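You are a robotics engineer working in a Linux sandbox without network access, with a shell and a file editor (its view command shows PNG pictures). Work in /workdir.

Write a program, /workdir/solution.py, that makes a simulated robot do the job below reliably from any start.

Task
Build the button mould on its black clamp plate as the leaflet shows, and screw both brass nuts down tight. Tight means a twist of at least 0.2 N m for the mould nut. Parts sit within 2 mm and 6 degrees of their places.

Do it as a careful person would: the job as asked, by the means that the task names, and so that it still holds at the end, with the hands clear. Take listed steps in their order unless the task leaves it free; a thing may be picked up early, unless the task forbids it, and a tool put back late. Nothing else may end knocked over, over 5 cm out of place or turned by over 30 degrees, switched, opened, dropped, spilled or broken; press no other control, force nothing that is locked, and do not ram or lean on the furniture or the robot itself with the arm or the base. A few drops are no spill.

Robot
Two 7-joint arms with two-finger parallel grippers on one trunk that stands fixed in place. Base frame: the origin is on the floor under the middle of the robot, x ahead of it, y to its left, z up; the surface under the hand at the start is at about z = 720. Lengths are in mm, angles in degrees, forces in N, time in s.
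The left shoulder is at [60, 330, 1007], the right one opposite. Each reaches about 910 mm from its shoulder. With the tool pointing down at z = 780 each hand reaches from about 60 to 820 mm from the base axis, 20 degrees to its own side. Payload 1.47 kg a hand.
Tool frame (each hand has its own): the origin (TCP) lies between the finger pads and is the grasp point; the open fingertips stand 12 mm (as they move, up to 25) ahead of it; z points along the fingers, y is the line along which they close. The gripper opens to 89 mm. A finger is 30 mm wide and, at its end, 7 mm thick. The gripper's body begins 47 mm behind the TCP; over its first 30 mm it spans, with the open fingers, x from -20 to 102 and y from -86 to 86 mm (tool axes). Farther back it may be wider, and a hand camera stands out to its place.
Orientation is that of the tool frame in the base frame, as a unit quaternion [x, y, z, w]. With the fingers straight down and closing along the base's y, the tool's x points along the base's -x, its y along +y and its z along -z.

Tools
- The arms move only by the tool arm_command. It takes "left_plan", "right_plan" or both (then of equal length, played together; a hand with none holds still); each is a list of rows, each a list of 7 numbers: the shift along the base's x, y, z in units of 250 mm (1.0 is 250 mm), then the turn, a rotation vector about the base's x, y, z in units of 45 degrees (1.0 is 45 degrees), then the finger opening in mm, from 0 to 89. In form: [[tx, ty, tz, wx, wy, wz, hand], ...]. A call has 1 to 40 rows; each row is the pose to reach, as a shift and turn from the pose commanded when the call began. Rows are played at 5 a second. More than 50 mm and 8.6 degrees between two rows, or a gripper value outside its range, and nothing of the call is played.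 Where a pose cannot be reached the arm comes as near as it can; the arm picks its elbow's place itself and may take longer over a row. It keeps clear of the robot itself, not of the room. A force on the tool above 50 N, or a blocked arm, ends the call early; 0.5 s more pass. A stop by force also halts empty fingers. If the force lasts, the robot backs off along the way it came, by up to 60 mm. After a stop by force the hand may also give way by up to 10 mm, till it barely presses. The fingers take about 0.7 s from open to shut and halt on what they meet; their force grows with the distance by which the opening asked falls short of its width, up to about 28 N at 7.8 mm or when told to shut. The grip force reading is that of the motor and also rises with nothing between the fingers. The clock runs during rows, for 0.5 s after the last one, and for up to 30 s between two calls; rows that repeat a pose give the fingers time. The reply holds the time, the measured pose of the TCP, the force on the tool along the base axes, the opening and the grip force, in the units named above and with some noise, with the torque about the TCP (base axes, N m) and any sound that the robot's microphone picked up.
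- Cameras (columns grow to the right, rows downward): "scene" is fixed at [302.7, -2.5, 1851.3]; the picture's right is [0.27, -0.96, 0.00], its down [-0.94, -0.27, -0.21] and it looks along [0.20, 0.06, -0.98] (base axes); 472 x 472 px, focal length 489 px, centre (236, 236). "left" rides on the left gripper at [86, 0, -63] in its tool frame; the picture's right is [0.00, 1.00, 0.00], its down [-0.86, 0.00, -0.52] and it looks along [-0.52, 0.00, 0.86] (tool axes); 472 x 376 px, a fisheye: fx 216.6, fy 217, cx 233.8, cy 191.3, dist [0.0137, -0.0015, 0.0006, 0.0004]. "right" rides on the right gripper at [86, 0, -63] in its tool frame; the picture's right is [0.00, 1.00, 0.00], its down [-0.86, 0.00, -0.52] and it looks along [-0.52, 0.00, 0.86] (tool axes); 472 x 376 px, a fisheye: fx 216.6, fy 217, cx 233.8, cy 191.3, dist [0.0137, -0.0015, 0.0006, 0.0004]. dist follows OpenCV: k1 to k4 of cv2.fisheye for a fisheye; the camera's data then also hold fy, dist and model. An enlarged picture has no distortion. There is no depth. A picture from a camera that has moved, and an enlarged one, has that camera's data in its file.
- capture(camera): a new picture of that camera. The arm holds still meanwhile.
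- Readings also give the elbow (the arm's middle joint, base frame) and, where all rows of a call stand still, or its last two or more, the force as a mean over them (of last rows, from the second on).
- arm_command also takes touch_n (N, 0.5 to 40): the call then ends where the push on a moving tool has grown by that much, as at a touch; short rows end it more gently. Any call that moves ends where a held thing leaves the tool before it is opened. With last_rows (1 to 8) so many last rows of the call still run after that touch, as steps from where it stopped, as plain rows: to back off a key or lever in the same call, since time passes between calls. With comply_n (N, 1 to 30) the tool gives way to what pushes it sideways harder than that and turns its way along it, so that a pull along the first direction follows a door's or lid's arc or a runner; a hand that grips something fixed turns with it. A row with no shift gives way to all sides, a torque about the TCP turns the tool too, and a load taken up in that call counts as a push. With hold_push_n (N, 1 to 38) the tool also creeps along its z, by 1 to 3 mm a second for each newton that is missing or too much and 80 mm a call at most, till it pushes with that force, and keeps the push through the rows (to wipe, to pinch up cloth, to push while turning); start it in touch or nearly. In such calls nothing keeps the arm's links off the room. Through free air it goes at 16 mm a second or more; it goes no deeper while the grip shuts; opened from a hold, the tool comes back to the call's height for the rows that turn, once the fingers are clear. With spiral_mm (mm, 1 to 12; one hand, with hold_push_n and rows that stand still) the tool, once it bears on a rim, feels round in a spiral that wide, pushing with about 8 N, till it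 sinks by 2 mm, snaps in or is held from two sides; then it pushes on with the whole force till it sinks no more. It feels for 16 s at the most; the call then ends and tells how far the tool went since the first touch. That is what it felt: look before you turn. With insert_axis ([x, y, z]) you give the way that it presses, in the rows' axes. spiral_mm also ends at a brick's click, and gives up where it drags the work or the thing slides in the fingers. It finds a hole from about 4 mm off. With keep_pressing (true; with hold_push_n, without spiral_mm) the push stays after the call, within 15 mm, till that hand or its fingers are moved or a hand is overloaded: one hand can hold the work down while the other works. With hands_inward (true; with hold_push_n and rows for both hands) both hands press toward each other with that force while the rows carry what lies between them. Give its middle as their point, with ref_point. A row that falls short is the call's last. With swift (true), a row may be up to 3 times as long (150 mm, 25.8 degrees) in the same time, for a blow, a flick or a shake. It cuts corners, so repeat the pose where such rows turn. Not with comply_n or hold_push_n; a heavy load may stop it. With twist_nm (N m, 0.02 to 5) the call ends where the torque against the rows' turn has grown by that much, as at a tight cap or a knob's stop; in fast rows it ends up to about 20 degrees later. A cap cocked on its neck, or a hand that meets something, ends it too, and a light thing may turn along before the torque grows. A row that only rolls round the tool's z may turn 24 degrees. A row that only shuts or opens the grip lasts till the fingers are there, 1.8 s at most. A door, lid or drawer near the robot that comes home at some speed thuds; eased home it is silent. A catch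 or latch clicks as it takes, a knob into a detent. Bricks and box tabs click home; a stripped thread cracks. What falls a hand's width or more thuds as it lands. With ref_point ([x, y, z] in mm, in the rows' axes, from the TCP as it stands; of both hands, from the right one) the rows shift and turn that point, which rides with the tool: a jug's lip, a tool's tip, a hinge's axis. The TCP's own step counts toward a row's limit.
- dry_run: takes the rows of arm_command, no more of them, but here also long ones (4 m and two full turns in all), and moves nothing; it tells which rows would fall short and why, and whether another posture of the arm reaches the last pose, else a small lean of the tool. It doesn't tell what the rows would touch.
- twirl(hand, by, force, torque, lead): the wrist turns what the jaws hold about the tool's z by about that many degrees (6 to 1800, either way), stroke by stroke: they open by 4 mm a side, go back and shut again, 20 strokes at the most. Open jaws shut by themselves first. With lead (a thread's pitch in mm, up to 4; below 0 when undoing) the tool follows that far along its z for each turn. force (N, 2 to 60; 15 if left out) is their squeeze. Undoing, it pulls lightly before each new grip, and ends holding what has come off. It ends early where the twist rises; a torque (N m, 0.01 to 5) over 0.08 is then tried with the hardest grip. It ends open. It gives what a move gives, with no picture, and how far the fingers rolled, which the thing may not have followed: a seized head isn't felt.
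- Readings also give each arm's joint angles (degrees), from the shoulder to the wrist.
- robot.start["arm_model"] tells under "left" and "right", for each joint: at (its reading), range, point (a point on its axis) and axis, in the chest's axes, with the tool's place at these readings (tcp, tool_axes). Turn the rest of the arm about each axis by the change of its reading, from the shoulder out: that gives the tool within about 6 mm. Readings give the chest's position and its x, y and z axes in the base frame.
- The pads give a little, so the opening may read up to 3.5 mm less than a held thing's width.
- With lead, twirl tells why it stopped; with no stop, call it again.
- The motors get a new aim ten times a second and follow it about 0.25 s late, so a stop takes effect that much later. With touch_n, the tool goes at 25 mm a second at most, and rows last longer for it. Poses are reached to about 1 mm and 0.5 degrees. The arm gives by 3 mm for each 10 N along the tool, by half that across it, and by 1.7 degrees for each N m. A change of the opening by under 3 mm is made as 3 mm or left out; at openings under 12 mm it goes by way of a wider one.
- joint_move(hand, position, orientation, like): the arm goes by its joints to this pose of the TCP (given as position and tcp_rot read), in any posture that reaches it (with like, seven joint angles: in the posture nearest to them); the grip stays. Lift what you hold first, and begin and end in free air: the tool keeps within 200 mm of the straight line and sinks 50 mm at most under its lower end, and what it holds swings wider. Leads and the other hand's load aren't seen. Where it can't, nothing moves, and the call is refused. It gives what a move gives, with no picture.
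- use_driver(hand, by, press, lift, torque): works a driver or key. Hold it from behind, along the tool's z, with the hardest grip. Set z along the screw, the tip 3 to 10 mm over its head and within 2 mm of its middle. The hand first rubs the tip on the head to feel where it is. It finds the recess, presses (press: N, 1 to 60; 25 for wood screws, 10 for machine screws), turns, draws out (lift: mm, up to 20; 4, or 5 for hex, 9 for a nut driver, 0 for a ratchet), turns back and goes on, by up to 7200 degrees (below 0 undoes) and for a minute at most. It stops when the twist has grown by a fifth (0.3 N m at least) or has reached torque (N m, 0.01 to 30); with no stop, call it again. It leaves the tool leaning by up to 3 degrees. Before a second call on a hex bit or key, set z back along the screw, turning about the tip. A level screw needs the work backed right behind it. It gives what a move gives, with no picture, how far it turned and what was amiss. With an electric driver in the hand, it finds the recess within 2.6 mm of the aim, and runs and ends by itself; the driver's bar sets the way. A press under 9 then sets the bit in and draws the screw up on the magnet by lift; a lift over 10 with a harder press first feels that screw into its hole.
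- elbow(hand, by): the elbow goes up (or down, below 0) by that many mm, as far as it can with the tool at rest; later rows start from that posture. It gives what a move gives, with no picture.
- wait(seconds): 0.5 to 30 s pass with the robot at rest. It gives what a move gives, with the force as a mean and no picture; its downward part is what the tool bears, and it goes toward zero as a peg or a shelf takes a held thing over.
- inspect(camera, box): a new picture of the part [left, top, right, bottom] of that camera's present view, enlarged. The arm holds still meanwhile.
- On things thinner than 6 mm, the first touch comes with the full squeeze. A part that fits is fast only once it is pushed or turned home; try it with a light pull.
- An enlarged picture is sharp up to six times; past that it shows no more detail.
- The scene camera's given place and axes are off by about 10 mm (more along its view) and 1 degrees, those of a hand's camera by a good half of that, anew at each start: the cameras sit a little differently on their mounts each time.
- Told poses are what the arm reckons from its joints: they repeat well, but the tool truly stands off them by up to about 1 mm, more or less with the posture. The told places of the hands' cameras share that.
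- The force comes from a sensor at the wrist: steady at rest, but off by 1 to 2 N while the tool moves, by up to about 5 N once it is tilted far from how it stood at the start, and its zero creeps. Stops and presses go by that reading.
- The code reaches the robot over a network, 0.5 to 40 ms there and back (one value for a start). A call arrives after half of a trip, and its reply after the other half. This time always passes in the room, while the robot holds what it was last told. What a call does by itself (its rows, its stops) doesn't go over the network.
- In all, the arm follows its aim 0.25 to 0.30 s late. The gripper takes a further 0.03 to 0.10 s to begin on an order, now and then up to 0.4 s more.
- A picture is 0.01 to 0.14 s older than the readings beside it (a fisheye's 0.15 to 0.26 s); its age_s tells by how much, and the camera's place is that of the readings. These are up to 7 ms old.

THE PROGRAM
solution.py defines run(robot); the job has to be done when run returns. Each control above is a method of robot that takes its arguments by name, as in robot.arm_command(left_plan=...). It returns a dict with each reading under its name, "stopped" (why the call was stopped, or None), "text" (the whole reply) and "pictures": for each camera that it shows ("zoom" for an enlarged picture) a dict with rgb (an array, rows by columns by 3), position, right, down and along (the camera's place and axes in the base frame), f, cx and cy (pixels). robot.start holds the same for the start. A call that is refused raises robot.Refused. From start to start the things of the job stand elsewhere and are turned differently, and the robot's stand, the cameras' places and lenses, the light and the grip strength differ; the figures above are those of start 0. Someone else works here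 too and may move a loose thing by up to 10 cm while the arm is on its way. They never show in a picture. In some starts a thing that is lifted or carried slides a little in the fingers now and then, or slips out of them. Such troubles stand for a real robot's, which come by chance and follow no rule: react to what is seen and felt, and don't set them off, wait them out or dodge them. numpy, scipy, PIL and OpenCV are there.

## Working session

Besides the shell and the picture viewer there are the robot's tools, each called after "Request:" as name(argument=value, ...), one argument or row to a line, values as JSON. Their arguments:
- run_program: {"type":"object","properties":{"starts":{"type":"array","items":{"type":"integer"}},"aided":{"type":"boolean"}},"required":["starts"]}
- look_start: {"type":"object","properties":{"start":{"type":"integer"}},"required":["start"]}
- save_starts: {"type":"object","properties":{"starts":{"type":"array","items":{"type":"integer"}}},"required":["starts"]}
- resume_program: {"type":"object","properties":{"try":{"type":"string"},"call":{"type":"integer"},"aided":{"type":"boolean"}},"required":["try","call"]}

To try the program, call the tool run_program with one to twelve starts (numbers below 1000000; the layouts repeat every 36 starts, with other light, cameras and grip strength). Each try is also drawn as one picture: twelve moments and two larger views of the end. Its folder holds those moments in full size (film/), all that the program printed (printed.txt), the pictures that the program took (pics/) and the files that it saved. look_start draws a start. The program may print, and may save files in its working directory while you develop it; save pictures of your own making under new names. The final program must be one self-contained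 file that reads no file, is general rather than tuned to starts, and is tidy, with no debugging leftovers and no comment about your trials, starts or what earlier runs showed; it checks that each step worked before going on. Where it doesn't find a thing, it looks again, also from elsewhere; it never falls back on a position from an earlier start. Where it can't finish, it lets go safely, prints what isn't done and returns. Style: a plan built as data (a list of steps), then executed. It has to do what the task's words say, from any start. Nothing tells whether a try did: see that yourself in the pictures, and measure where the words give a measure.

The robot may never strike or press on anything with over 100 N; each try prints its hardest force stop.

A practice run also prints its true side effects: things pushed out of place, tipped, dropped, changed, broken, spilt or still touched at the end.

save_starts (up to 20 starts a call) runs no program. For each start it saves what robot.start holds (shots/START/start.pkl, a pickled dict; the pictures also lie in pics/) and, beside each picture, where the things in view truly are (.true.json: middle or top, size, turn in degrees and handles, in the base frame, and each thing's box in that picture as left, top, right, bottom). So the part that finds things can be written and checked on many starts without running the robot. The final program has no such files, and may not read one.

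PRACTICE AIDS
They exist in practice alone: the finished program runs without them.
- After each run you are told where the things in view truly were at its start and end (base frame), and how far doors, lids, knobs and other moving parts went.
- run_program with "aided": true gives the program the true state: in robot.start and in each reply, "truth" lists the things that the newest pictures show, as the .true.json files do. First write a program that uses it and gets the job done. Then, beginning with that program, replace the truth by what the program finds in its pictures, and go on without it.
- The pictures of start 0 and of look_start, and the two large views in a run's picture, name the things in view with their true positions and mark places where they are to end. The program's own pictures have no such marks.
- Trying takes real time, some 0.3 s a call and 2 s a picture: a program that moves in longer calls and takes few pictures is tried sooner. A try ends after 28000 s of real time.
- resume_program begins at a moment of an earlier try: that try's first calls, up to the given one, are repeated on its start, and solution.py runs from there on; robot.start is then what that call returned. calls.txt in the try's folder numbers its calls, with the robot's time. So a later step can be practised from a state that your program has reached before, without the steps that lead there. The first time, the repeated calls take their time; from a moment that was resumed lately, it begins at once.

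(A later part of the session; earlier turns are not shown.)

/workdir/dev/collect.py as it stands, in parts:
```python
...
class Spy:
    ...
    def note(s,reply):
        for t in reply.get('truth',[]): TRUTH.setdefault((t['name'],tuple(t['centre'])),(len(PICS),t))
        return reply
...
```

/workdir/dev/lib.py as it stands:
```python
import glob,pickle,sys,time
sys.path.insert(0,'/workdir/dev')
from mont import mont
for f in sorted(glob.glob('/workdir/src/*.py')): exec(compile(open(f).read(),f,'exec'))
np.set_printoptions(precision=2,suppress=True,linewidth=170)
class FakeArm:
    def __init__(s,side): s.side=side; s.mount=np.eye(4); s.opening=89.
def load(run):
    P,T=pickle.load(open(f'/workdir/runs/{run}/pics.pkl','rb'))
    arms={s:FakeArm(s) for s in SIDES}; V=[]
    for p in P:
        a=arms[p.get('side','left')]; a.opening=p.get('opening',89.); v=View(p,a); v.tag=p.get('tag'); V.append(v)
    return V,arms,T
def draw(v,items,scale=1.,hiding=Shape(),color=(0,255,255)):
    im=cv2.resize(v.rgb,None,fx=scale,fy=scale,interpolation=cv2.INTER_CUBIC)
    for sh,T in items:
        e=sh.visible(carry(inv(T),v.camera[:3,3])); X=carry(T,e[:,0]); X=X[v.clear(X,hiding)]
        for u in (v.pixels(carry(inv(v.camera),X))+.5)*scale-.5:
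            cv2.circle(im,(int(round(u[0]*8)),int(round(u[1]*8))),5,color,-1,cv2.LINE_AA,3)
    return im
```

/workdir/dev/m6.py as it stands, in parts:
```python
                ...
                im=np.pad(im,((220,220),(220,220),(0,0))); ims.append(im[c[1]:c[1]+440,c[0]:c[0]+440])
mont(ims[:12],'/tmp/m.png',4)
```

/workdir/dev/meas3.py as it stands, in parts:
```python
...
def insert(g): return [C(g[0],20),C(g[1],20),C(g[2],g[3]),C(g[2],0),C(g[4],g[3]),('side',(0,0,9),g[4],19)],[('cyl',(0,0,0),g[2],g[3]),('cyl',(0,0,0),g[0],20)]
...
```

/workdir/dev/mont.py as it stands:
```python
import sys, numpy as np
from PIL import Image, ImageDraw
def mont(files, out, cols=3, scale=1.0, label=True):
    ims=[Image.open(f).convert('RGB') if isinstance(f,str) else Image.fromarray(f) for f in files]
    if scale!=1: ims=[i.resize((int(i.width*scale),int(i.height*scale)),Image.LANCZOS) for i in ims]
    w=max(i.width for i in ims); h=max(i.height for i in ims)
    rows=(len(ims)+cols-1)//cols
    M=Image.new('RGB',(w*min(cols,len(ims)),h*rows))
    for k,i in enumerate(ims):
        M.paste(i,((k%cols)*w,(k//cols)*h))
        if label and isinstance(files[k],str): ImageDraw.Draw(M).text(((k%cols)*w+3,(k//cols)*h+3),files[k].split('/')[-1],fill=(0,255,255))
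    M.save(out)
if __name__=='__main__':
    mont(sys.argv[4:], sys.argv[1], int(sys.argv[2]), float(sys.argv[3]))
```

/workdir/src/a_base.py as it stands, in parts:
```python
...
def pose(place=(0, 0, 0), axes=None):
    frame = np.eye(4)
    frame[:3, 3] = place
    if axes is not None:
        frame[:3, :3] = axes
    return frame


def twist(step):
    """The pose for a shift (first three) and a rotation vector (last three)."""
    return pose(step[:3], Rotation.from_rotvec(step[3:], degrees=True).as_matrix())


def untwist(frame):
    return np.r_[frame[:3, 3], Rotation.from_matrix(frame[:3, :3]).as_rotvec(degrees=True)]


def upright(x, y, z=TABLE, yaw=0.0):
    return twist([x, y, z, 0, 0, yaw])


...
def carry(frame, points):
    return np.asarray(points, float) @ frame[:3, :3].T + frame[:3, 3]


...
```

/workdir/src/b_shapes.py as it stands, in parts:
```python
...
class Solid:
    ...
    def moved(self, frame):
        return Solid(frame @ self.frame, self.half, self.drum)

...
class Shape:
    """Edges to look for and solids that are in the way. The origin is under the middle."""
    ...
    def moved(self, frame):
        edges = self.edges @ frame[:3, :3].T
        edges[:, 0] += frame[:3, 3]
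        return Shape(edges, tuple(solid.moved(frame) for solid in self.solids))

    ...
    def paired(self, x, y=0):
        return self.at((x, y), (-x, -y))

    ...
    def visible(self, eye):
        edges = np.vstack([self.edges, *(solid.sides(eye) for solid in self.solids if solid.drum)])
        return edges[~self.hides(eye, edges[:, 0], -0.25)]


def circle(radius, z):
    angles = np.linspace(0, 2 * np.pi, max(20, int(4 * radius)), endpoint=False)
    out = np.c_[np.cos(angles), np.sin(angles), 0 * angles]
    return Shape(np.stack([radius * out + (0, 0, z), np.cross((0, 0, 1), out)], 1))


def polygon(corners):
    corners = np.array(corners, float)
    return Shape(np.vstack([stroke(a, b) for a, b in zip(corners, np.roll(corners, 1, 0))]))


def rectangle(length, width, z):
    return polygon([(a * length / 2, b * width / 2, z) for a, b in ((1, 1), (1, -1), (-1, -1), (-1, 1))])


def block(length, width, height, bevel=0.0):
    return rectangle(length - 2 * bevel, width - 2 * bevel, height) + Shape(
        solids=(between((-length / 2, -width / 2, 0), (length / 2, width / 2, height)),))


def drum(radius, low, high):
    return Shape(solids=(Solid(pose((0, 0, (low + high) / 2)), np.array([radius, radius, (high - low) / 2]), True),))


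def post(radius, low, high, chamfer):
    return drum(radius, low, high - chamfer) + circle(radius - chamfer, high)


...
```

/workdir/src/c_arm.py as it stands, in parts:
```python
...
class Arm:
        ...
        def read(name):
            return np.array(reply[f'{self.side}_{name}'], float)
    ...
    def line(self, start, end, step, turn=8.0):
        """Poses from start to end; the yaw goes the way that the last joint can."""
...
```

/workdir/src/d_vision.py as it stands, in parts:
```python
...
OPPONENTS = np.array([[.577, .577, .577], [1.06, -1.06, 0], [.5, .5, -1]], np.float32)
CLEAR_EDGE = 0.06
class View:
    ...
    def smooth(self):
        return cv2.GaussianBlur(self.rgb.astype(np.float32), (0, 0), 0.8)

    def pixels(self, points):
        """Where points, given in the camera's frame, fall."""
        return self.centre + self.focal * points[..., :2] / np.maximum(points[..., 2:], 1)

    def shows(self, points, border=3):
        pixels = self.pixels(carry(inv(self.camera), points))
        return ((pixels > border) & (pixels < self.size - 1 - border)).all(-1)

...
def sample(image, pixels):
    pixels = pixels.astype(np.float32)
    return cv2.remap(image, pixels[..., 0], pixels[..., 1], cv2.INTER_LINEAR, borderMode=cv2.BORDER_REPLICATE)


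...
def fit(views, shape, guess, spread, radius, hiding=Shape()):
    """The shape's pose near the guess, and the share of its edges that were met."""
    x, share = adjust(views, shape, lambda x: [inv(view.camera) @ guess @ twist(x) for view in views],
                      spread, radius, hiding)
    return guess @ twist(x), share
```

```bash
cd /workdir && cat >> src/d_vision.py <<'E'


def edge_map(views, grid):
    """The mean edge at each point of a level grid, as a vector at twice the edge's angle."""
    total, count = np.zeros((*grid.shape[:2], 2), np.float32), np.zeros((*grid.shape[:2], 1), np.float32)
    for view in views:
        rows, columns = np.nonzero(view.shows(grid[::8, ::8]))
        if not len(rows):
            continue
        patch = np.s_[max(0, 8 * rows.min() - 8):8 * rows.max() + 8, max(0, 8 * columns.min() - 8):8 * columns.max() + 8]
        flat = sample(view.smooth(), view.pixels(carry(inv(view.camera), grid[patch])))
        by_x, by_y = np.gradient(flat @ OPPONENTS.T, axis=(0, 1))
        edge = ((by_x + 1j * by_y) ** 2).sum(2) / (flat.mean(2) + 30) ** 2
        edge /= np.abs(edge) + CLEAR_EDGE ** 2
        shown = view.shows(grid[patch])[..., None]
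        total[patch] += np.dstack([edge.real, edge.imag]) * shown
        count[patch] += shown
    return total / np.maximum(count, 1)


def sightings(views, shape, level, low, high, yaws, count=12):
    """The likeliest places of a shape on the table, between two corners, best first. It is known
    by its edges near that level."""
    edges = shape.visible(np.array([0, 0, 5000.]))
    edges = edges[np.abs(edges[:, 0, 2] - level) < 4]
    size = norm(edges[:, 0, :2], axis=1).max()
    cell = 1 + int(size > 26) + int(size > 90)
    half = int(size / cell) + 2
    start, cells = np.subtract(low, half * cell), (np.subtract(high, low) // cell).astype(int) + 2 * half
    x, y = np.mgrid[:cells[0] * cell, :cells[1] * cell] + start[:, None, None] - (cell - 1) / 2
    found = edge_map(views, np.dstack([x, y, np.full(x.shape, TABLE + level)]))
    found = cv2.split(cv2.resize(found, tuple(cells[::-1]), interpolation=cv2.INTER_AREA))
    scores = []
    for yaw in yaws:
        turned = Shape(edges).moved(upright(0, 0, 0, yaw)).edges
        wanted = np.zeros((2 * half + 1,) * 2, np.complex64)
        np.add.at(wanted, tuple(np.rint(turned[:, 0, :2] / cell + half).astype(int).T),
                  -(turned[:, 1, 0] + 1j * turned[:, 1, 1]) ** 2 / len(edges))
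        scores.append(sum(cv2.filter2D(part, -1, np.ascontiguousarray(pattern))
                          for part, pattern in zip(found, (wanted.real, wanted.imag)))[half:-half, half:-half])
    best, which = np.max(scores, axis=0), np.argmax(scores, axis=0)
    peaks = np.argwhere((best >= cv2.dilate(best, np.ones((9, 9)))) & (best > 0.08))
    peaks = sorted(map(tuple, peaks), key=best.__getitem__, reverse=True)[:count]
    return [(float(best[peak]), upright(*(low + cell * np.array(peak)), yaw=yaws[which[peak]])) for peak in peaks]


def tint(view, points):
    """The colour at these points against the table's: brightness, red over green, green over blue."""
    colour = np.median(sample(view.rgb, view.pixels(carry(inv(view.camera), points))[None])[0], axis=0)
    red, green, blue = np.log((colour + 6) / (np.median(view.rgb[::8, ::8], axis=(0, 1)) + 6))
    return np.array([(red + green + blue) / 3, red - green, green - blue])
E
cat > dev/kinds0.py <<'E'
hexa=polygon([(5.55*np.sin(a),5.55*np.cos(a),17.7) for a in np.arange(6)*np.pi/3])
CLAMP=(block(200,96,14,.5)+hexa.paired(90,37)+hexa.paired(90,-37)+post(4,14,104,1).paired(63)+post(3,14,60,1.1).paired(38)
        +post(3,14,23,1.15).paired(63,17)+post(3,14,23,1.15).paired(63,-17))
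K={'core plate':(block(152,54,18)+circle(4.5,18).paired(63)+circle(3.5,18).paired(38)+circle(12.5,18).paired(17)+circle(5.5,18).paired(49,16),18,21,1),
'cavity plate':(block(152,54,22)+circle(4.3,22).paired(63)+circle(5.25,22).paired(49,16)+circle(4.05,22),22,21,1),
'ejector plate':(block(96,50,10)+circle(3.45,10).paired(38)+circle(6.7,10).paired(17),10,21,1),
'retainer plate':(block(96,50,10)+circle(3.25,10).paired(38)+circle(3.25,10).paired(17),10,21,1),
'riser block':(block(26,54,36)+circle(4.45,36)+circle(3.5,36).paired(0,17),36,9,1),
'locating ring':(drum(24,0,10)+circle(24,10)+circle(12,10),10,18,0),
'mould nut':(drum(13,0,12)+circle(11.9,13)+circle(4.8,13),13,8.5,0),
'sprue bush':(drum(11,24,34)+drum(3.9,0,24)+circle(11,34)+circle(4.4,34),34,7.5,0),
'core insert':(drum(12,0,8)+circle(12,8)+post(8.4,8,20,.6)+circle(3.9,20),20,5.8,0),
'return spring':(drum(7,0,16)+circle(7,16)+circle(3.6,16),16,5.3,0),
'guide pillar':(post(5,0,36,1.1),36,2,0)}
from scipy.optimize import least_squares
def calib(V,arms,M0):
    for side,a in arms.items():
        cal=[v for v in V if v.arm is a and v.tag=='calib']
        groups=[cal[i:i+2] for i in range(0,len(cal),2)]
        sv=[v for v in V if v.arm is a and v.tag=='survey' and v.shows(carry(M0,CLAMP.edges[:,0])).mean()>.45]
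        groups+=[[v] for v in sv]
        obs=[]
        for g in groups:
            s=sightings(g,CLAMP,14,M0[:2,3]-30,M0[:2,3]+30,np.arange(86,94.1,1))
            F,q=fit(g,CLAMP,s[0][1],[5,5,12,1,1,2],5)
            F,q=fit(g,CLAMP,F,[2,2,3,1,1,1],2)
            if q>.7: obs.append((g[0].told,inv(g[0].told)@F))
        P=np.array([(a_*90,b*37,18) for a_ in(1,-1) for b in(1,-1)]+[(63,0,104),(-63,0,104)],float)
        def res(x): return np.r_[np.concatenate([(carry(t@twist(x[:6])@s,P)-carry(upright(x[6],x[7],720,x[8]),P)).ravel() for t,s in obs]),x[:6]/[6,6,6,.7,.7,.7]]
        r=least_squares(res,np.r_[np.zeros(6),M0[:2,3],90.],loss='soft_l1')
        a.mount=twist(r.x[:6]); a.note=(len(obs),len(groups),r.x,np.sqrt((r.fun**2).mean()))
RUNS={'007_start0':(610,50),'007_start13':(660,50),'008_start1':(660,100),'008_start2':(610,0),'008_start3':(610,-100),'008_start4':(660,-50),'008_start5':(610,0),'008_start6':(710,-100),'008_start7':(610,0),'008_start8':(610,100)}
E
cat > dev/m8.py <<'E'
exec(open('/workdir/dev/lib.py').read()); exec(open('/workdir/dev/kinds0.py').read())
out={}
for run,c in RUNS.items():
    V,arms,T=load(run); t=time.time()
    calib(V,arms,upright(*c,720,90)); out[run]={s:a.mount for s,a in arms.items()}
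    for s,a in arms.items(): print(run,s,a.note,round(time.time()-t,1))
pickle.dump(out,open('/workdir/dev/mounts.pkl','wb'))
E
python3 dev/m8.py
```

```text
007_start0 left (7, 7, array([ -1.47,  -2.33,   0.91,   0.08,  -0.5 ,  -0.38, 610.16,  50.78,  89.86]), np.float64(0.303629336372431)) 2.7
007_start0 right (7, 7, array([ -0.6 ,  -1.66,   0.67,   0.04,  -0.14,  -1.12, 610.15,  49.87,  89.96]), np.float64(0.3972806030574454)) 2.7
007_start13 left (7, 7, array([ -3.1 ,   1.4 ,   0.55,   0.13,  -0.11,   0.22, 660.13,  50.51,  90.01]), np.float64(0.22285974955472346)) 2.7
007_start13 right (7, 7, array([ -2.56,  -0.43,   6.14,   0.46,  -0.43,   0.33, 660.03,  49.99,  89.77]), np.float64(0.5796705214349258)) 2.7Traceback (most recent call last):
  File "/workdir/dev/m8.py", line 5, in <module>
    calib(V,arms,upright(*c,720,90)); out[run]={s:a.mount for s,a in arms.items()}
    ~~~~~^^^^^^^^^^^^^^^^^^^^^^^^^^^
  File "<string>", line 30, in calib
    return func(*args, **kwargs)
    vector_fun = VectorFunction(
        fun_wrapped,
    ...<6 lines>...
        workers=workers
    )
    self._update_fun()
    ~~~~~~~~~~~~~~~~^^
    self.f = self.fun_wrapped(xp_copy(self.x))
             ~~~~~~~~~~~~~~~~^^^^^^^^^^^^^^^^^
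    return np.atleast_1d(self.fun(x))
                         ~~~~~~~~^^^
    return self.f(x, *self.args, **self.kwargs)
           ~~~~~~^^^^^^^^^^^^^^^^^^^^^^^^^^^^^^
  File "<string>", line 29, in res
ValueError: need at least one array to concatenate
```

```bash
cd /workdir && cat > dev/m8.py <<'E'
exec(open('/workdir/dev/lib.py').read()); exec(open('/workdir/dev/kinds0.py').read())
out={}
for run in RUNS:
    V,arms,T=load(run); t=time.time(); S=[]
    for s,a in arms.items():
        S+=sightings([v for v in V if v.arm is a and v.tag=='survey'],CLAMP,14,np.array([400,-300]),np.array([900,300]),np.arange(0,180,3.),3)
    S.sort(key=lambda s:-s[0]); print(run,[(round(s,2),untwist(F)[[0,1,5]]) for s,F in S[:4]],round(time.time()-t,1))
    M=S[0][1]; calib(V,arms,upright(*M[:2,3],720,90)); out[run]={s:a.mount for s,a in arms.items()}; out[run]['M']=upright(*a.note[2][6:8],720,90)
    for s,a in arms.items(): print('   ',s,a.note,round(time.time()-t,1))
pickle.dump(out,open('/workdir/dev/mounts.pkl','wb'))
E
python3 dev/m8.py
```

```text
007_start0 [(0.37, array([607.,  45.,  90.])), (0.31, array([706.,  54.,  90.])), (0.27, array([613.,  48.,  90.])), (0.27, array([835., -39.,  87.]))] 1.3
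    left (7, 7, array([ -1.47,  -2.33,   0.91,   0.08,  -0.5 ,  -0.38, 610.16,  50.78,  89.86]), np.float64(0.30354795286174024)) 4.1
    right (7, 7, array([ -0.6 ,  -1.66,   0.67,   0.04,  -0.15,  -1.12, 610.15,  49.87,  89.96]), np.float64(0.3975267546074896)) 4.1
007_start13 [(0.43, array([661.,  48.,  90.])), (0.3, array([706.,  -6.,   0.])), (0.29, array([655.,  45.,  90.])), (0.25, array([760.,  54.,  90.]))] 1.1
    left (7, 7, array([ -3.11,   1.41,   0.56,   0.13,  -0.11,   0.22, 660.13,  50.51,  90.01]), np.float64(0.2256528435830558)) 3.7
    right (7, 7, array([ -2.56,  -0.44,   6.14,   0.46,  -0.43,   0.33, 660.03,  49.99,  89.77]), np.float64(0.5797946308489764)) 3.7
008_start1 [(0.4, array([613.,  99.,  90.])), (0.3, array([712., 111.,  90.])), (0.25, array([661., 150.,   0.])), (0.25, array([649.,  48.,   0.]))] 1.0
    left (8, 8, array([  0.78,  -0.23,   2.24,  -0.32,  -0.36,  -0.23, 611.85,  99.94,  89.99]), np.float64(0.4019343211985711)) 3.8
    right (6, 6, array([  0.15,  -7.42,   0.02,   0.09,  -0.09,   0.24, 611.21, 101.45,  90.31]), np.float64(0.4658403402059551)) 3.8
008_start2 [(0.39, array([610.,   6.,  90.])), (0.33, array([709.,  12.,  90.])), (0.3, array([706.,  18.,  90.])), (0.3, array([610.,   6.,  90.]))] 1.0
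    left (7, 7, array([  2.7 ,  -1.05,   3.27,  -0.13,   0.22,   0.25, 610.02,  -0.02,  90.09]), np.float64(0.3666920154294454)) 3.8
    right (7, 7, array([  2.01,  -2.13,  -2.72,   0.05,   0.77,  -0.57, 610.7 ,  -0.6 ,  90.13]), np.float64(0.3209288271450014)) 3.8
008_start3 [(0.36, array([ 610., -102.,   90.])), (0.35, array([709., -93.,  90.])), (0.31, array([655., -42.,   0.])), (0.28, array([763., -93.,  90.]))] 1.0
    left (4, 6, array([  4.96,  -1.87,   8.9 ,   0.08,   0.22,  -0.12, 609.99, -99.43,  89.44]), np.float64(0.3587820510702797)) 3.7
    right (7, 8, array([  0.32,   0.28,   7.67,   0.07,  -0.75,  -0.18, 609.37, -99.59,  90.12]), np.float64(0.29682051344631083)) 3.7
008_start4 [(0.48, array([661., -48.,  90.])), (0.32, array([757., -42.,  90.])), (0.28, array([658., -42.,  90.])), (0.27, array([757., -69.,  90.]))] 1.1
    left (7, 7, array([  9.71,  -0.86,   7.17,   0.42,   0.04,   0.29, 659.97, -50.02,  89.84]), np.float64(0.3023628050340354)) 4.3
    right (7, 7, array([ -2.29,   0.95,  -1.8 ,   0.25,   0.47,   0.11, 660.67, -49.81,  90.  ]), np.float64(0.29623230458104005)) 4.3
008_start5 [(0.33, array([610.,  -6.,  90.])), (0.3, array([706.,  15.,  90.])), (0.29, array([706.,  30.,  90.])), (0.29, array([610.,   6.,  90.]))] 1.0
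    left (7, 7, array([ -1.18,  -0.88,  -6.29,  -0.46,   0.53,   0.  , 609.74,   2.38,  90.08]), np.float64(0.33706039364807244)) 3.7
    right (4, 7, array([ -0.91,  -2.76,  12.15,   0.1 ,   0.12,   0.21, 609.73,  -0.23,  89.97]), np.float64(0.8001749935436482)) 3.7
008_start6 [(0.56, array([718., -96.,  90.])), (0.32, array([814., -84.,  90.])), (0.26, array([772., -96.,  90.])), (0.21, array([658., -48.,   0.]))] 1.0
    left (2, 6, array([  2.6 ,  -2.86,  11.23,  -0.01,  -0.43,  -0.17, 708.94, -99.71,  89.88]), np.float64(0.3421288167917753)) 3.6
    right (9, 9, array([  3.53,   4.31,  -3.23,  -0.59,   0.22,  -0.56, 709.64, -99.66,  90.16]), np.float64(0.5257021351756727)) 3.6
008_start7 [(0.37, array([700.,   6.,  90.])), (0.32, array([598.,   9.,  90.])), (0.31, array([700.,  -9.,  90.])), (0.3, array([700.,  24.,  90.]))] 0.9Traceback (most recent call last):
  File "/workdir/dev/m8.py", line 8, in <module>
    M=S[0][1]; calib(V,arms,upright(*M[:2,3],720,90)); out[run]={s:a.mount for s,a in arms.items()}; out[run]['M']=upright(*a.note[2][6:8],720,90)
               ~~~~~^^^^^^^^^^^^^^^^^^^^^^^^^^^^^^^^^
  File "<string>", line 25, in calib
IndexError: list index out of range
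```

```bash
cd /workdir && cat > dev/m8.py <<'E'
exec(open('/workdir/dev/lib.py').read()); exec(open('/workdir/dev/kinds0.py').read())
out={}; RUNS['008_start1']=(610,100)
for run,c in RUNS.items():
    V,arms,T=load(run)
    calib(V,arms,upright(*c,720,90)); out[run]={s:a.mount for s,a in arms.items()}; out[run]['M']=upright(*arms['left'].note[2][6:8],720,90)
    print(run,[(a.note[:2],a.note[2][6:],round(a.note[3],2)) for a in arms.values()])
pickle.dump(out,open('/workdir/dev/mounts.pkl','wb'))
E
python3 dev/m8.py; cat > dev/m9.py <<'E'
exec(open('/workdir/dev/lib.py').read()); exec(open('/workdir/dev/kinds0.py').read())
MO=pickle.load(open('/workdir/dev/mounts.pkl','rb')); S={}
for run in RUNS:
    V,arms,T=load(run)
    for s,a in arms.items(): a.mount=MO[run][s]
    sv=[v for v in V if v.tag=='survey']
    items=[(t['name'],upright(*t['centre'][:2],720,t['yaw']),*K[t['name']][1:3]) for n,t in T.values() if t['name'] in K]
    M=MO[run]['M']
    items+=[('clamp',M,14,25),('rack',M@pose((10,-125,0)),14,15)]+[('table',upright(x,y),0,8) for x,y in ((300,-450),(850,480),(400,-480))]
    for name,G,h,r in items:
        P=carry(G,circle(r,h).edges[:,0])
        for v in sv:
            if v.shows(P).all(): S.setdefault(name,[]).append(tint(v,P))
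import matplotlib; matplotlib.use('Agg'); import matplotlib.pyplot as plt
f,ax=plt.subplots(1,2,figsize=(18,9))
for i,(n,s) in enumerate(S.items()):
    s=np.array(s); print(n,len(s),np.percentile(s,[0,50,100],axis=0).T.round(2).tolist())
    ax[0].scatter(s[:,1],s[:,2],label=n,marker='ox+'[i//10],s=22); ax[1].scatter(s[:,1],s[:,0],marker='ox+'[i//10],s=22)
ax[0].legend(); ax[0].grid(); ax[1].grid(); plt.tight_layout(); plt.savefig('/tmp/m.png',dpi=85)
E
python3 dev/m9.py
```

```text
007_start0 [((7, 7), array([610.16,  50.78,  89.86]), np.float64(0.3)), ((7, 7), array([610.15,  49.87,  89.96]), np.float64(0.4))]
007_start13 [((7, 7), array([660.13,  50.51,  90.01]), np.float64(0.22)), ((7, 7), array([660.03,  49.99,  89.77]), np.float64(0.58))]
008_start1 [((8, 8), array([611.85,  99.94,  89.99]), np.float64(0.4)), ((6, 6), array([611.21, 101.45,  90.31]), np.float64(0.47))]
008_start2 [((7, 7), array([610.02,  -0.02,  90.09]), np.float64(0.37)), ((7, 7), array([610.7 ,  -0.6 ,  90.13]), np.float64(0.32))]
008_start3 [((5, 6), array([610.11, -99.47,  89.26]), np.float64(0.38)), ((8, 8), array([609.38, -99.59,  90.13]), np.float64(0.29))]
008_start4 [((6, 7), array([659.95, -50.14,  89.85]), np.float64(0.31)), ((7, 7), array([660.67, -49.81,  90.  ]), np.float64(0.3))]
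008_start5 [((7, 7), array([609.74,   2.38,  90.08]), np.float64(0.34)), ((4, 7), array([609.73,  -0.23,  89.97]), np.float64(0.8))]
008_start6 [((1, 6), array([710.16, -97.52,  89.89]), np.float64(0.41)), ((8, 8), array([709.65, -99.68,  90.16]), np.float64(0.55))]
008_start7 [((7, 7), array([609.77,   0.54,  90.07]), np.float64(0.35)), ((7, 7), array([609.3 ,   0.18,  90.06]), np.float64(0.35))]
008_start8 [((8, 8), array([609.55, 100.39,  90.19]), np.float64(0.26)), ((5, 6), array([609.46,  99.42,  89.56]), np.float64(0.27))]Traceback (most recent call last):
  File "/workdir/dev/m9.py", line 14, in <module>
    import matplotlib; matplotlib.use('Agg'); import matplotlib.pyplot as plt
    ^^^^^^^^^^^^^^^^^
ModuleNotFoundError: No module named 'matplotlib'
```

```bash
cd /workdir && python3 - <<'E'
s=open('dev/m9.py').read()
s=s[:s.index('import matplotlib')]+'''
im=np.full((900,1800,3),255,np.uint8)
import colorsys
for k in np.arange(-2,2.1,.5):
    for o in (0,900):
        cv2.line(im,(o+int(450+k*280),0),(o+int(450+k*280),900),(220,220,220)); cv2.line(im,(o,int(450-k*250)),(o+900,int(450-k*250)),(220,220,220))
for i,(n,s) in enumerate(S.items()):
    s=np.array(s); print(n,len(s),np.percentile(s,[0,50,100],axis=0).T.round(2).tolist())
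    c=tuple(int(255*x) for x in colorsys.hsv_to_rgb(i*5%14/14,1,.9 if i%2 else .55))
    cv2.putText(im,n,(5,20+20*i),0,.55,c,2)
    for b,x,y in s:
        cv2.drawMarker(im,(int(450+x*280),int(450-y*250)),c,i%6,7); cv2.drawMarker(im,(int(1350+x*280),int(450-b*250)),c,i%6,7)
cv2.imwrite('/tmp/m.png',im[...,::-1])
'''
open('dev/m9.py','w').write(s)
E
python3 dev/m9.py
```

```text
ejector plate 21 [[-0.72, 0.06, 0.52], [0.28, 0.69, 0.74], [-0.12, -0.07, -0.02]]
retainer plate 14 [[-0.51, 0.29, 0.6], [-0.72, -0.63, -0.57], [0.08, 0.17, 0.2]]
core plate 16 [[0.08, 0.9, 1.16], [-0.18, -0.17, -0.09], [-0.22, -0.18, -0.13]]
cavity plate 15 [[0.3, 0.41, 0.79], [-0.06, -0.04, -0.01], [0.26, 0.31, 0.33]]
riser block 45 [[-0.55, 0.35, 0.82], [-0.59, -0.55, -0.25], [-0.62, -0.58, -0.16]]
return spring 50 [[-0.47, 0.44, 0.74], [-0.18, -0.04, 0.14], [0.07, 0.62, 0.85]]
core insert 49 [[-1.23, 0.36, 1.14], [-0.18, 0.27, 0.36], [-0.22, 0.25, 0.36]]
guide pillar 40 [[-0.42, -0.13, 0.28], [-0.22, -0.18, -0.04], [-0.23, -0.19, -0.11]]
sprue bush 18 [[0.41, 0.8, 1.18], [-0.21, -0.18, -0.14], [-0.23, -0.19, -0.16]]
locating ring 22 [[-0.22, -0.12, 0.26], [-0.21, -0.19, -0.14], [-0.22, -0.2, -0.19]]
clamp 16 [[-0.52, -0.13, 0.12], [-0.18, -0.14, -0.1], [-0.18, -0.16, -0.13]]
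rack 31 [[-0.05, 0.54, 0.91], [-0.14, -0.07, 0.02], [-0.09, -0.0, 0.07]]
table 45 [[-0.08, -0.01, 0.13], [-0.01, 0.01, 0.05], [-0.03, 0.01, 0.05]]
mould nut 5 [[0.5, 0.92, 1.1], [-0.18, -0.15, 0.02], [-0.2, 0.1, 0.67]]
```

View /tmp/m.png

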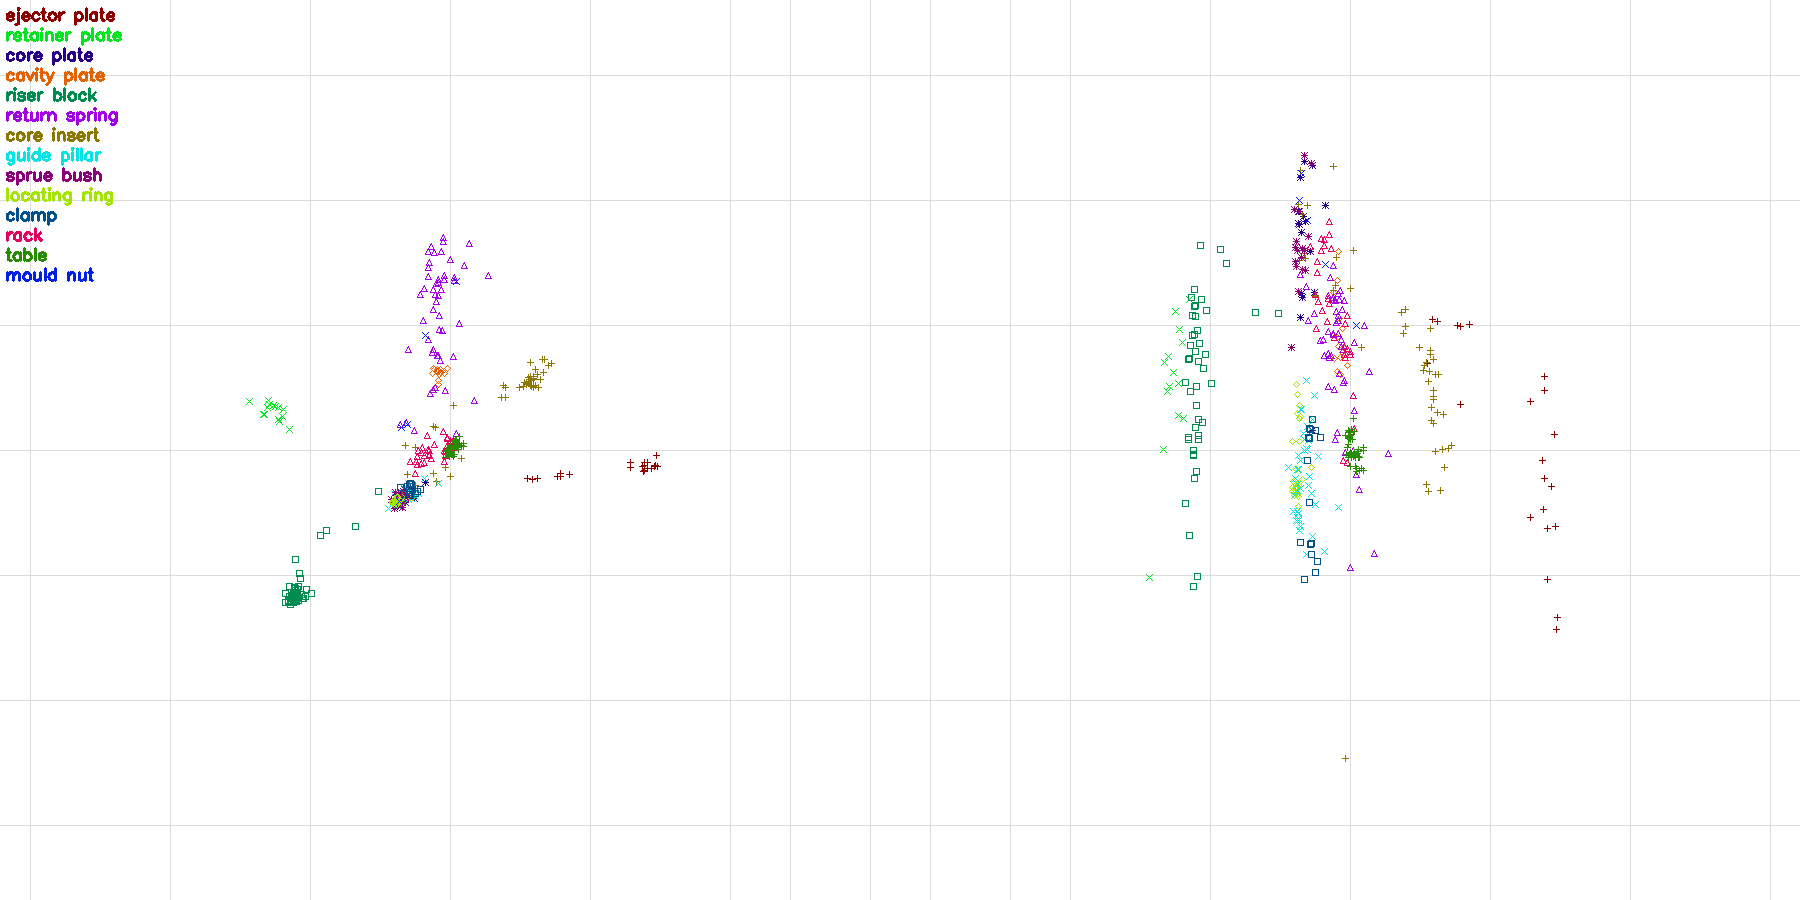

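```bash
cd /workdir && python3 - <<'E'
import pickle,numpy as np,glob,sys
sys.path.insert(0,'dev')
from mont import mont
ims=[]
for n in range(18):
    try: s=pickle.load(open(f'shots/{n}/start.pkl','rb'))
    except Exception as e: print(n,e); continue
    o=[]
    for c in('left','right'):
        im=s['pictures'][c]['rgb'][20:150,100:370].reshape(-1,3); r,g,b=np.log(np.median(im,0)+6); o+=[r-g,g-b,np.median(im)]
    print(n,np.round(o,2)); ims.append(s['pictures']['scene']['rgb'])
mont(ims,'/tmp/m.png',6,.6)
E
```

```text
0 [  0.23   0.24 102.     0.2    0.23  99.  ]
1 [ 0.19  0.23 87.    0.19  0.22 75.  ]
2 [ 0.17  0.19 93.    0.21  0.22 94.  ]
3 [  0.18   0.19 110.     0.17   0.19 112.  ]
4 [ 0.12  0.17 93.    0.18  0.23 97.  ]
5 [ 0.17  0.24 91.    0.19  0.22 83.  ]
6 [7.00e-02 1.30e-01 1.06e+02 9.00e-02 1.60e-01 9.30e+01]
7 [ 0.16  0.19 88.    0.18  0.2  87.  ]
8 [ 0.24  0.28 81.    0.22  0.25 83.  ]
9 [ 0.19  0.22 92.    0.21  0.22 91.  ]
10 [  0.16   0.14 111.     0.19   0.18  97.  ]
11 [ 0.25  0.24 93.    0.22  0.23 94.  ]
12 [  0.2    0.19  89.     0.19   0.2  106.  ]
13 [  0.18   0.19 101.     0.17   0.21  91.  ]
14 [  0.22   0.23 113.     0.13   0.2   96.  ]
15 [  0.2    0.21 103.     0.18   0.2  105.  ]
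16 [ 0.26  0.26 88.    0.21  0.22 99.  ]
17 [  0.18   0.24  99.     0.22   0.24 105.  ]
```

View /tmp/m.png

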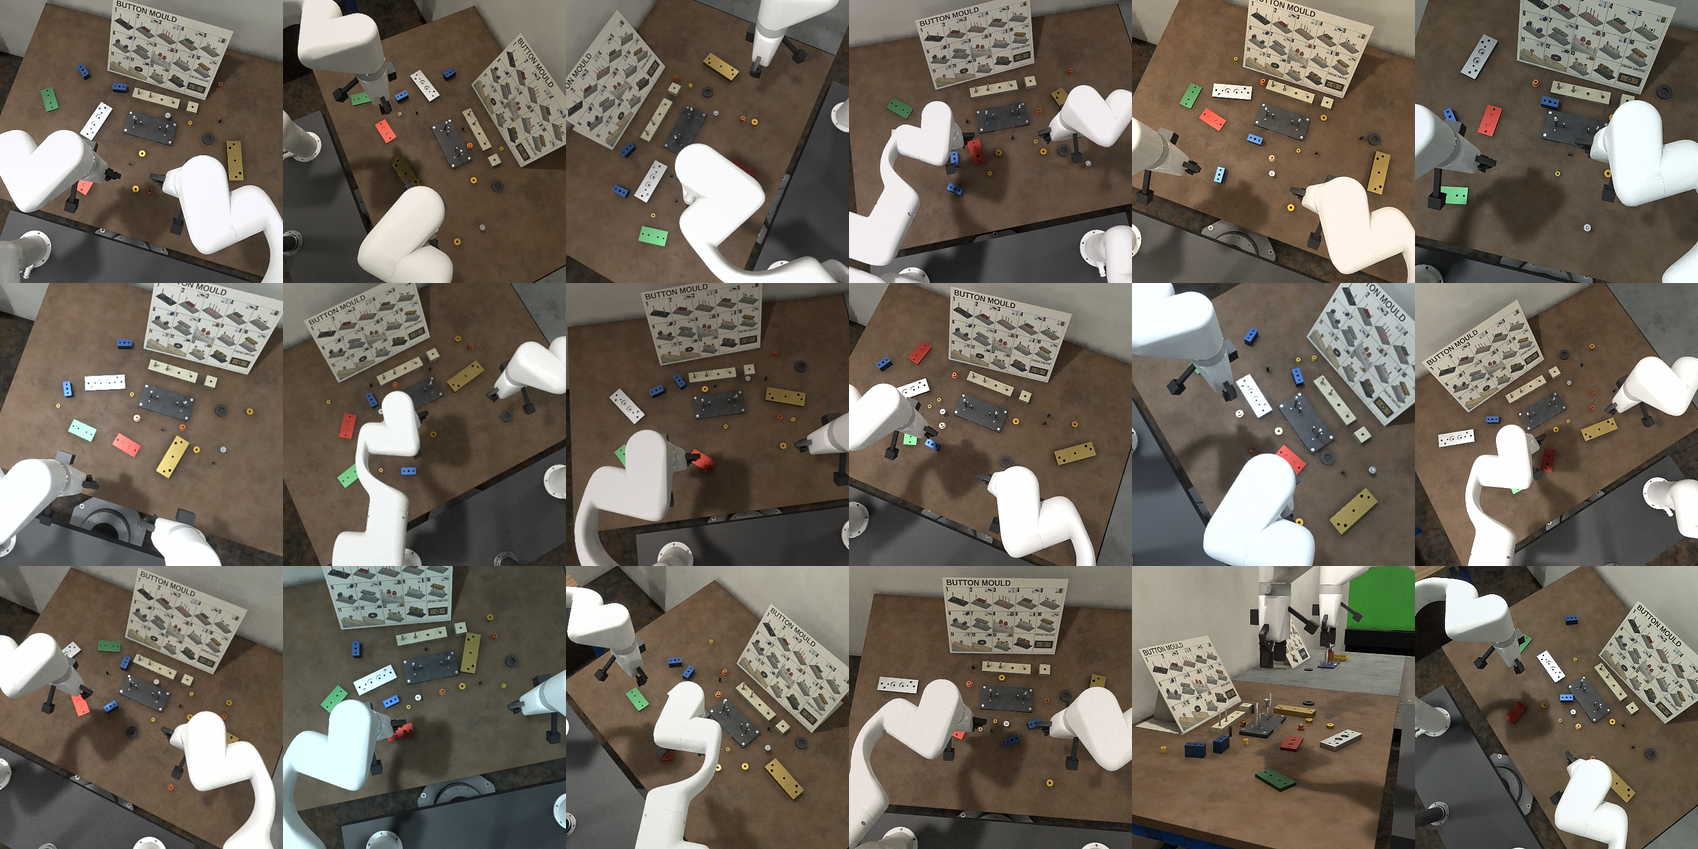

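```bash
cd /workdir && python3 - <<'E'
s=open('src/d_vision.py').read()
s=s[:s.index("def edge_map")]+'''def chroma(rgb):
    """Red over green and green over blue; shadow leaves them as they are."""
    return -np.diff(np.log(rgb + 6.0), axis=-1)


def likeness(rgb, colour, table):
    """From 0 to 1: how well pixels show a colour, which is told against the table's. Glare half counts."""
    colour, seen = np.array(colour, np.float32), chroma(rgb) - table.astype(np.float32)
    like = np.exp(-((seen - colour) ** 2).sum(-1) / (0.55 * norm(colour)) ** 2)
    return np.maximum(like, np.clip((rgb.max(-1) - 235) / 20, 0, 0.6))


def ground_map(views, grid, colour):
    """For each point of a level grid: its edge, as a vector at twice the edge's angle, and its
    likeness to a colour, both as means over the views."""
    total = np.zeros((*grid.shape[:2], 4), np.float32)
    for view in views:
        shown = 8 * np.argwhere(view.shows(grid[::8, ::8]))
        if not len(shown):
            continue
        patch = tuple(slice(max(0, low - 8), high + 8) for low, high in zip(shown.min(0), shown.max(0)))
        flat = sample(view.smooth(), view.pixels(carry(inv(view.camera), grid[patch])))
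        by_x, by_y = np.gradient(flat @ OPPONENTS.T, axis=(0, 1))
        edge = ((by_x + 1j * by_y) ** 2).sum(2) / (flat.mean(2) + 30) ** 2
        edge /= np.abs(edge) + CLEAR_EDGE ** 2
        layers = edge.real, edge.imag, likeness(flat, colour, view.arm.table_chroma), np.ones(edge.shape)
        total[patch] += np.dstack(layers) * view.shows(grid[patch])[..., None]
    return total[..., :3] / np.maximum(total[..., 3:], 1)


def sightings(views, kind, low, high, yaws, count=10):
    """The likeliest poses of a kind of thing on the table, between two corners, with their scores."""
    face = kind.face.edges
    level = face[:, 0, 2].mean()
    edges = kind.shape.visible(np.array([0, 0, 5000.]))
    edges = edges[np.abs(edges[:, 0, 2] - level) < 4]
    size = norm(np.vstack([edges, face])[:, 0, :2], axis=1).max()
    cell = 1 + int(size > 26) + int(size > 90)
    half = int(size / cell) + 2
    cells = (np.subtract(high, low) // cell).astype(int) + 2 * half
    x, y = np.mgrid[:cells[0] * cell, :cells[1] * cell] + np.reshape(low, (2, 1, 1)) - half * cell - (cell - 1) / 2
    ground = ground_map(views, np.dstack([x, y, np.full(x.shape, TABLE + level)]), kind.colour)
    layers = cv2.split(cv2.resize(ground, tuple(cells[::-1]), interpolation=cv2.INTER_AREA))

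    def mean_over(layer, points, weights):
        pattern = np.zeros((2 * half + 1,) * 2, np.float32)
        np.add.at(pattern, tuple(np.rint(points[:, :2] / cell + half).astype(int).T), weights / len(points))
        return cv2.filter2D(layer, -1, pattern)[half:-half, half:-half]
    scores = []
    for yaw in yaws:
        turn = upright(0, 0, 0, yaw)
        points, ways = carry(turn, edges[:, 0]), carry(turn, edges[:, 1])
        wanted = -(ways[:, 0] + 1j * ways[:, 1]) ** 2
        scores.append((mean_over(layers[0], points, wanted.real) + mean_over(layers[1], points, wanted.imag))
                      * mean_over(layers[2], carry(turn, face[:, 0]), 1.0))
    best, which = np.max(scores, axis=0), np.argmax(scores, axis=0)
    peaks = np.argwhere((best >= cv2.dilate(best, np.ones((9, 9)))) & (best > 0.03))
    peaks = sorted(map(tuple, peaks), key=best.__getitem__, reverse=True)[:count]
    return [(float(best[peak]), upright(*(low + cell * np.array(peak)), yaw=yaws[which[peak]])) for peak in peaks]
'''
open('src/d_vision.py','w').write(s)
E
cat > dev/m10.py <<'E'
exec(open('/workdir/dev/lib.py').read()); exec(open('/workdir/dev/kinds0.py').read())
from types import SimpleNamespace as NS
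MO=pickle.load(open('/workdir/dev/mounts.pkl','rb'))
GREY=(-.18,-.19)
COL={'core plate':GREY,'cavity plate':(-.04,.31),'ejector plate':(.62,-.07),'retainer plate':(-.63,.17),'riser block':(-.55,-.56),'locating ring':GREY,'mould nut':(0,.62),'sprue bush':GREY,'core insert':(.28,.26),'return spring':(-.04,.62),'guide pillar':GREY}
FACE={'core plate':rectangle(144,46,18),'cavity plate':rectangle(144,46,22),'ejector plate':rectangle(88,42,10),'retainer plate':rectangle(88,42,10),'riser block':rectangle(18,46,36)}
for run in list(RUNS)[int(sys.argv[1]):int(sys.argv[2])]:
    V,arms,T=load(run); sv=[v for v in V if v.tag=='survey']; t0=time.time(); S=[]
    for s,a in arms.items():
        own=[v for v in sv if v.arm is a]
        a.table_chroma=np.median([chroma(v.rgb[::8,::8]) for v in own],axis=(0,1,2))
        S+=sightings(own,NS(shape=CLAMP,face=rectangle(186,84,14),colour=(-.15,-.16)),np.array([400,-300]),np.array([900,300]),np.arange(0,180,3.),2)
        a.mount=MO[run][s]
    S.sort(key=lambda s:-s[0]); print(run,[(round(s,2),untwist(F)[[0,1,5]]) for s,F in S[:4]],round(time.time()-t0,1))
    for name,(sh,h,r,flat) in K.items():
        k=NS(shape=sh,face=FACE.get(name,circle(r,h)),colour=COL[name])
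        S=sightings(sv,k,np.array([250,-560]),np.array([940,560]),np.arange(0,180,3.) if flat else [0],5)
        tr=[np.array(t['centre'][:2]) for n,t in T.values() if t['name']==name]; o=[]
        for s,F in S:
            vs=[v for v in sv if v.shows(F[:3,3]+[0,0,h],10)]
            F,q=fit(vs,sh,F,[2,2,0,0,0,2*flat],3) if vs else (F,0)
            d=min([norm(F[:2,3]-p) for p in tr]+[999])
            o.append(f"{'*' if d<4 else ' '}{s:.2f}/{q:.2f}"+(f"({d:.1f})" if d<4 else f"@{F[0,3]:.0f},{F[1,3]:.0f}"))
        print(f'  {name:15}',len(tr),' '.join(o),round(time.time()-t0,1))
E
python3 dev/m10.py 0 2 > /tmp/a.txt & python3 dev/m10.py 6 8; wait; cat /tmp/a.txt
```

```text
008_start5 [(0.22, array([610.,  -6.,  90.])), (0.21, array([610.,   6.,  90.])), (0.15, array([841., 150.,  87.])), (0.15, array([826., -87.,  87.]))] 1.5
  core plate      1 *0.57/0.92(2.2)  0.22/0.40@760,369  0.19/0.21@631,-24  0.19/0.35@806,357  0.17/0.25@592,-24 4.7
  cavity plate    1 *0.71/1.00(0.4)  0.17/0.48@614,-218  0.17/0.27@574,-304  0.16/0.35@561,-332  0.08/0.06@524,-300 7.9
  ejector plate   1 *0.65/0.66(2.6)  0.13/0.28@548,278  0.09/0.23@607,249  0.09/0.22@607,296  0.08/0.12@558,300 10.7
  retainer plate  1 *0.76/0.83(1.2)  0.30/0.48@332,308  0.19/0.39@334,295  0.11/0.30@338,273  0.10/0.19@310,300 13.4
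  riser block     2 *0.82/1.00(2.7) *0.76/0.84(2.1)  0.31/0.46@574,403  0.24/0.42@676,81  0.11/0.33@659,117 15.4
  locating ring   1 *0.85/0.86(0.9)  0.25/0.23@800,358  0.25/0.18@638,-75  0.24/0.24@756,374  0.24/0.19@639,-82 16.2
  mould nut       0  0.92/0.75@499,-127  0.58/0.78@674,-107  0.45/0.33@321,-92  0.27/0.33@593,-145  0.18/0.64@736,161 16.9
  sprue bush      1 *0.90/0.51(0.6)  0.64/0.63@797,362  0.57/1.00@680,-109  0.51/0.83@737,160  0.46/0.38@652,-93 17.6
  core insert     2 *0.73/0.91(0.6) *0.38/0.86(2.5)  0.20/0.27@325,-91  0.18/0.40@673,-106  0.17/0.19@747,373 18.3
  return spring   2 *0.94/0.99(0.4) *0.49/0.62(0.5)  0.44/0.21@498,-124  0.31/0.76@736,162  0.26/0.22@677,-105 19.1
  guide pillar    2  0.94/0.39@583,-93  0.91/0.32@652,96  0.89/0.53@653,-93  0.76/0.38@582,96 *0.76/0.92(1.6) 19.6
008_start6 [(0.51, array([718., -96.,  90.])), (0.14, array([718., -54.,  90.])), (0.09, array([757., -48.,   0.])), (0.08, array([658., -48.,   0.]))] 1.5
  core plate      1 *0.50/0.74(3.1)  0.18/0.36@720,127  0.17/0.23@730,-125  0.17/0.34@703,172  0.15/0.28@730,-78 4.7
  cavity plate    1 *0.66/1.00(1.2)  0.26/0.75@712,150  0.17/0.26@550,-189  0.17/0.34@487,-172  0.16/0.33@457,-165 8.0
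  ejector plate   1 *0.50/0.61(2.9)  0.18/0.81@511,175  0.18/0.20@502,-22  0.10/0.29@700,169  0.10/0.40@508,154 10.7
  retainer plate  1 *0.63/1.00(2.7)  0.25/0.50@508,154  0.24/0.51@514,196  0.18/0.49@507,-1  0.16/0.41@516,209 13.3
  riser block     2 *0.82/0.63(3.3) *0.71/0.99(3.5)  0.29/0.26@657,282  0.29/0.40@884,108  0.27/0.26@628,267 15.3
  locating ring   1 *0.84/0.67(0.6)  0.22/0.20@733,-22  0.22/0.32@685,-182  0.20/0.23@704,167  0.20/0.22@734,95 16.1
  mould nut       0  0.82/0.81@769,-413  0.65/0.54@570,-258  0.27/0.34@706,166  0.21/0.24@458,-165  0.21/0.21@467,-184 16.8
  sprue bush      1 *0.82/0.52(1.4)  0.58/0.99@768,-413  0.44/0.41@708,164  0.43/0.43@747,-187  0.42/0.33@718,135 17.6
  core insert     2 *0.92/0.95(0.6) *0.57/0.56(3.6)  0.32/0.23@718,135  0.26/0.13@725,114  0.25/0.10@699,185 18.3
  return spring   2 *0.73/0.69(3.2) *0.60/0.57(3.1)  0.41/0.29@770,-415  0.41/0.63@635,-187  0.33/0.39@468,-186 19.0
  guide pillar    2  0.95/0.30@693,205  0.94/0.30@251,155  0.93/0.83@699,-168  0.91/0.23@710,166  0.91/0.32@677,-187 19.6
007_start0 [(0.34, array([607.,  45.,  90.])), (0.25, array([835., -39.,  87.])), (0.17, array([658.,  -3.,   0.])), (0.15, array([658.,  99.,   0.]))] 1.6
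  core plate      1 *0.65/0.60(0.7)  0.18/0.18@603,256  0.18/0.24@632,74  0.18/0.28@554,268  0.15/0.23@814,-41 5.1
  cavity plate    1 *0.66/0.99(0.7)  0.17/0.36@512,-314  0.16/0.37@607,-288  0.16/0.37@633,-280  0.16/0.32@578,263 8.3
  ejector plate   1 *0.61/0.92(0.8)  0.16/0.74@615,475  0.14/0.35@309,234  0.08/0.24@326,254  0.08/0.30@314,209 11.2
  retainer plate  1 *0.65/0.98(0.5)  0.27/0.49@597,463  0.25/0.50@632,487  0.25/0.82@342,226  0.20/0.36@587,456 14.0
  riser block     2 *0.82/1.00(0.3) *0.57/0.76(1.4)  0.29/0.31@732,230  0.28/0.41@772,388  0.27/0.37@739,198 16.2
  locating ring   1 *0.85/0.90(0.6)  0.19/0.27@846,-111  0.19/0.21@633,-27  0.19/0.22@639,127  0.19/0.23@735,-87 17.0
  mould nut       0  0.67/0.44@502,52  0.65/0.61@365,39  0.25/0.23@484,-147  0.16/0.35@667,4  0.15/0.22@674,-100 17.8
  sprue bush      1 *0.80/0.55(1.4)  0.46/0.41@653,141  0.29/0.36@852,122  0.29/0.29@859,194  0.28/0.39@850,100 18.5
  core insert     2 *0.81/0.82(1.0) *0.59/0.67(0.6)  0.51/0.32@676,-97  0.44/0.29@484,-148  0.23/0.18@650,495 19.3
  return spring   2 *0.92/1.00(0.8) *0.56/0.97(0.5)  0.29/0.20@362,38  0.28/0.17@499,53  0.26/0.24@532,-328 20.0
  guide pillar    2  0.91/0.37@653,141 *0.83/0.73(0.5)  0.83/0.27@584,141 *0.81/0.70(0.4)  0.67/0.55@812,-83 20.6
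007_start13 [(0.39, array([661.,  48.,  90.])), (0.17, array([706.,  -6.,   0.])), (0.15, array([655.,  45.,  90.])), (0.14, array([892.,  93.,  84.]))] 1.4
  core plate      1 *0.69/0.85(0.9)  0.23/0.37@658,238  0.19/0.33@645,286  0.16/0.31@681,74  0.16/0.29@664,214 4.7
  cavity plate    1 *0.63/1.00(0.2)  0.21/0.62@653,261  0.14/0.41@743,-130  0.12/0.41@625,-84  0.07/0.28@712,-171 7.8
  ejector plate   1 *0.64/0.79(0.4)  0.21/0.26@445,189  0.09/0.21@421,183  0.09/0.26@468,183  0.08/0.24@654,235 10.5
  retainer plate  1 *0.78/1.00(1.1)  0.28/0.54@624,407  0.13/0.32@576,466  0.12/0.31@643,420  0.12/0.45@645,381 13.3
  riser block     2 *0.81/1.00(0.9) *0.66/1.00(0.7)  0.27/0.41@759,313  0.27/0.48@793,307  0.24/0.40@554,232 15.2
  locating ring   1 *0.81/0.74(0.7)  0.21/0.22@683,-28  0.20/0.17@671,210  0.19/0.26@634,127  0.18/0.22@635,-28 16.1
  mould nut       0  0.78/0.48@810,-211  0.51/0.68@567,-50  0.24/0.24@538,-202  0.22/0.33@526,161  0.20/0.18@734,-109 16.8
  sprue bush      1 *0.81/0.54(0.3)  0.38/0.45@700,141  0.37/0.40@630,141  0.35/0.46@891,223  0.33/0.16@672,198 17.5
  core insert     2 *0.54/0.66(0.2) *0.47/0.79(0.7)  0.17/0.18@668,201  0.14/0.11@737,-111  0.12/0.12@642,298 18.3
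  return spring   2 *0.96/0.97(0.3) *0.48/0.97(1.2)  0.35/0.31@630,-105  0.34/0.20@812,-211  0.31/0.36@737,-109 19.1
  guide pillar    2  0.93/0.37@630,141  0.90/0.30@673,198 *0.81/0.80(0.9)  0.79/0.43@700,140  0.79/0.88@635,105 19.7
```

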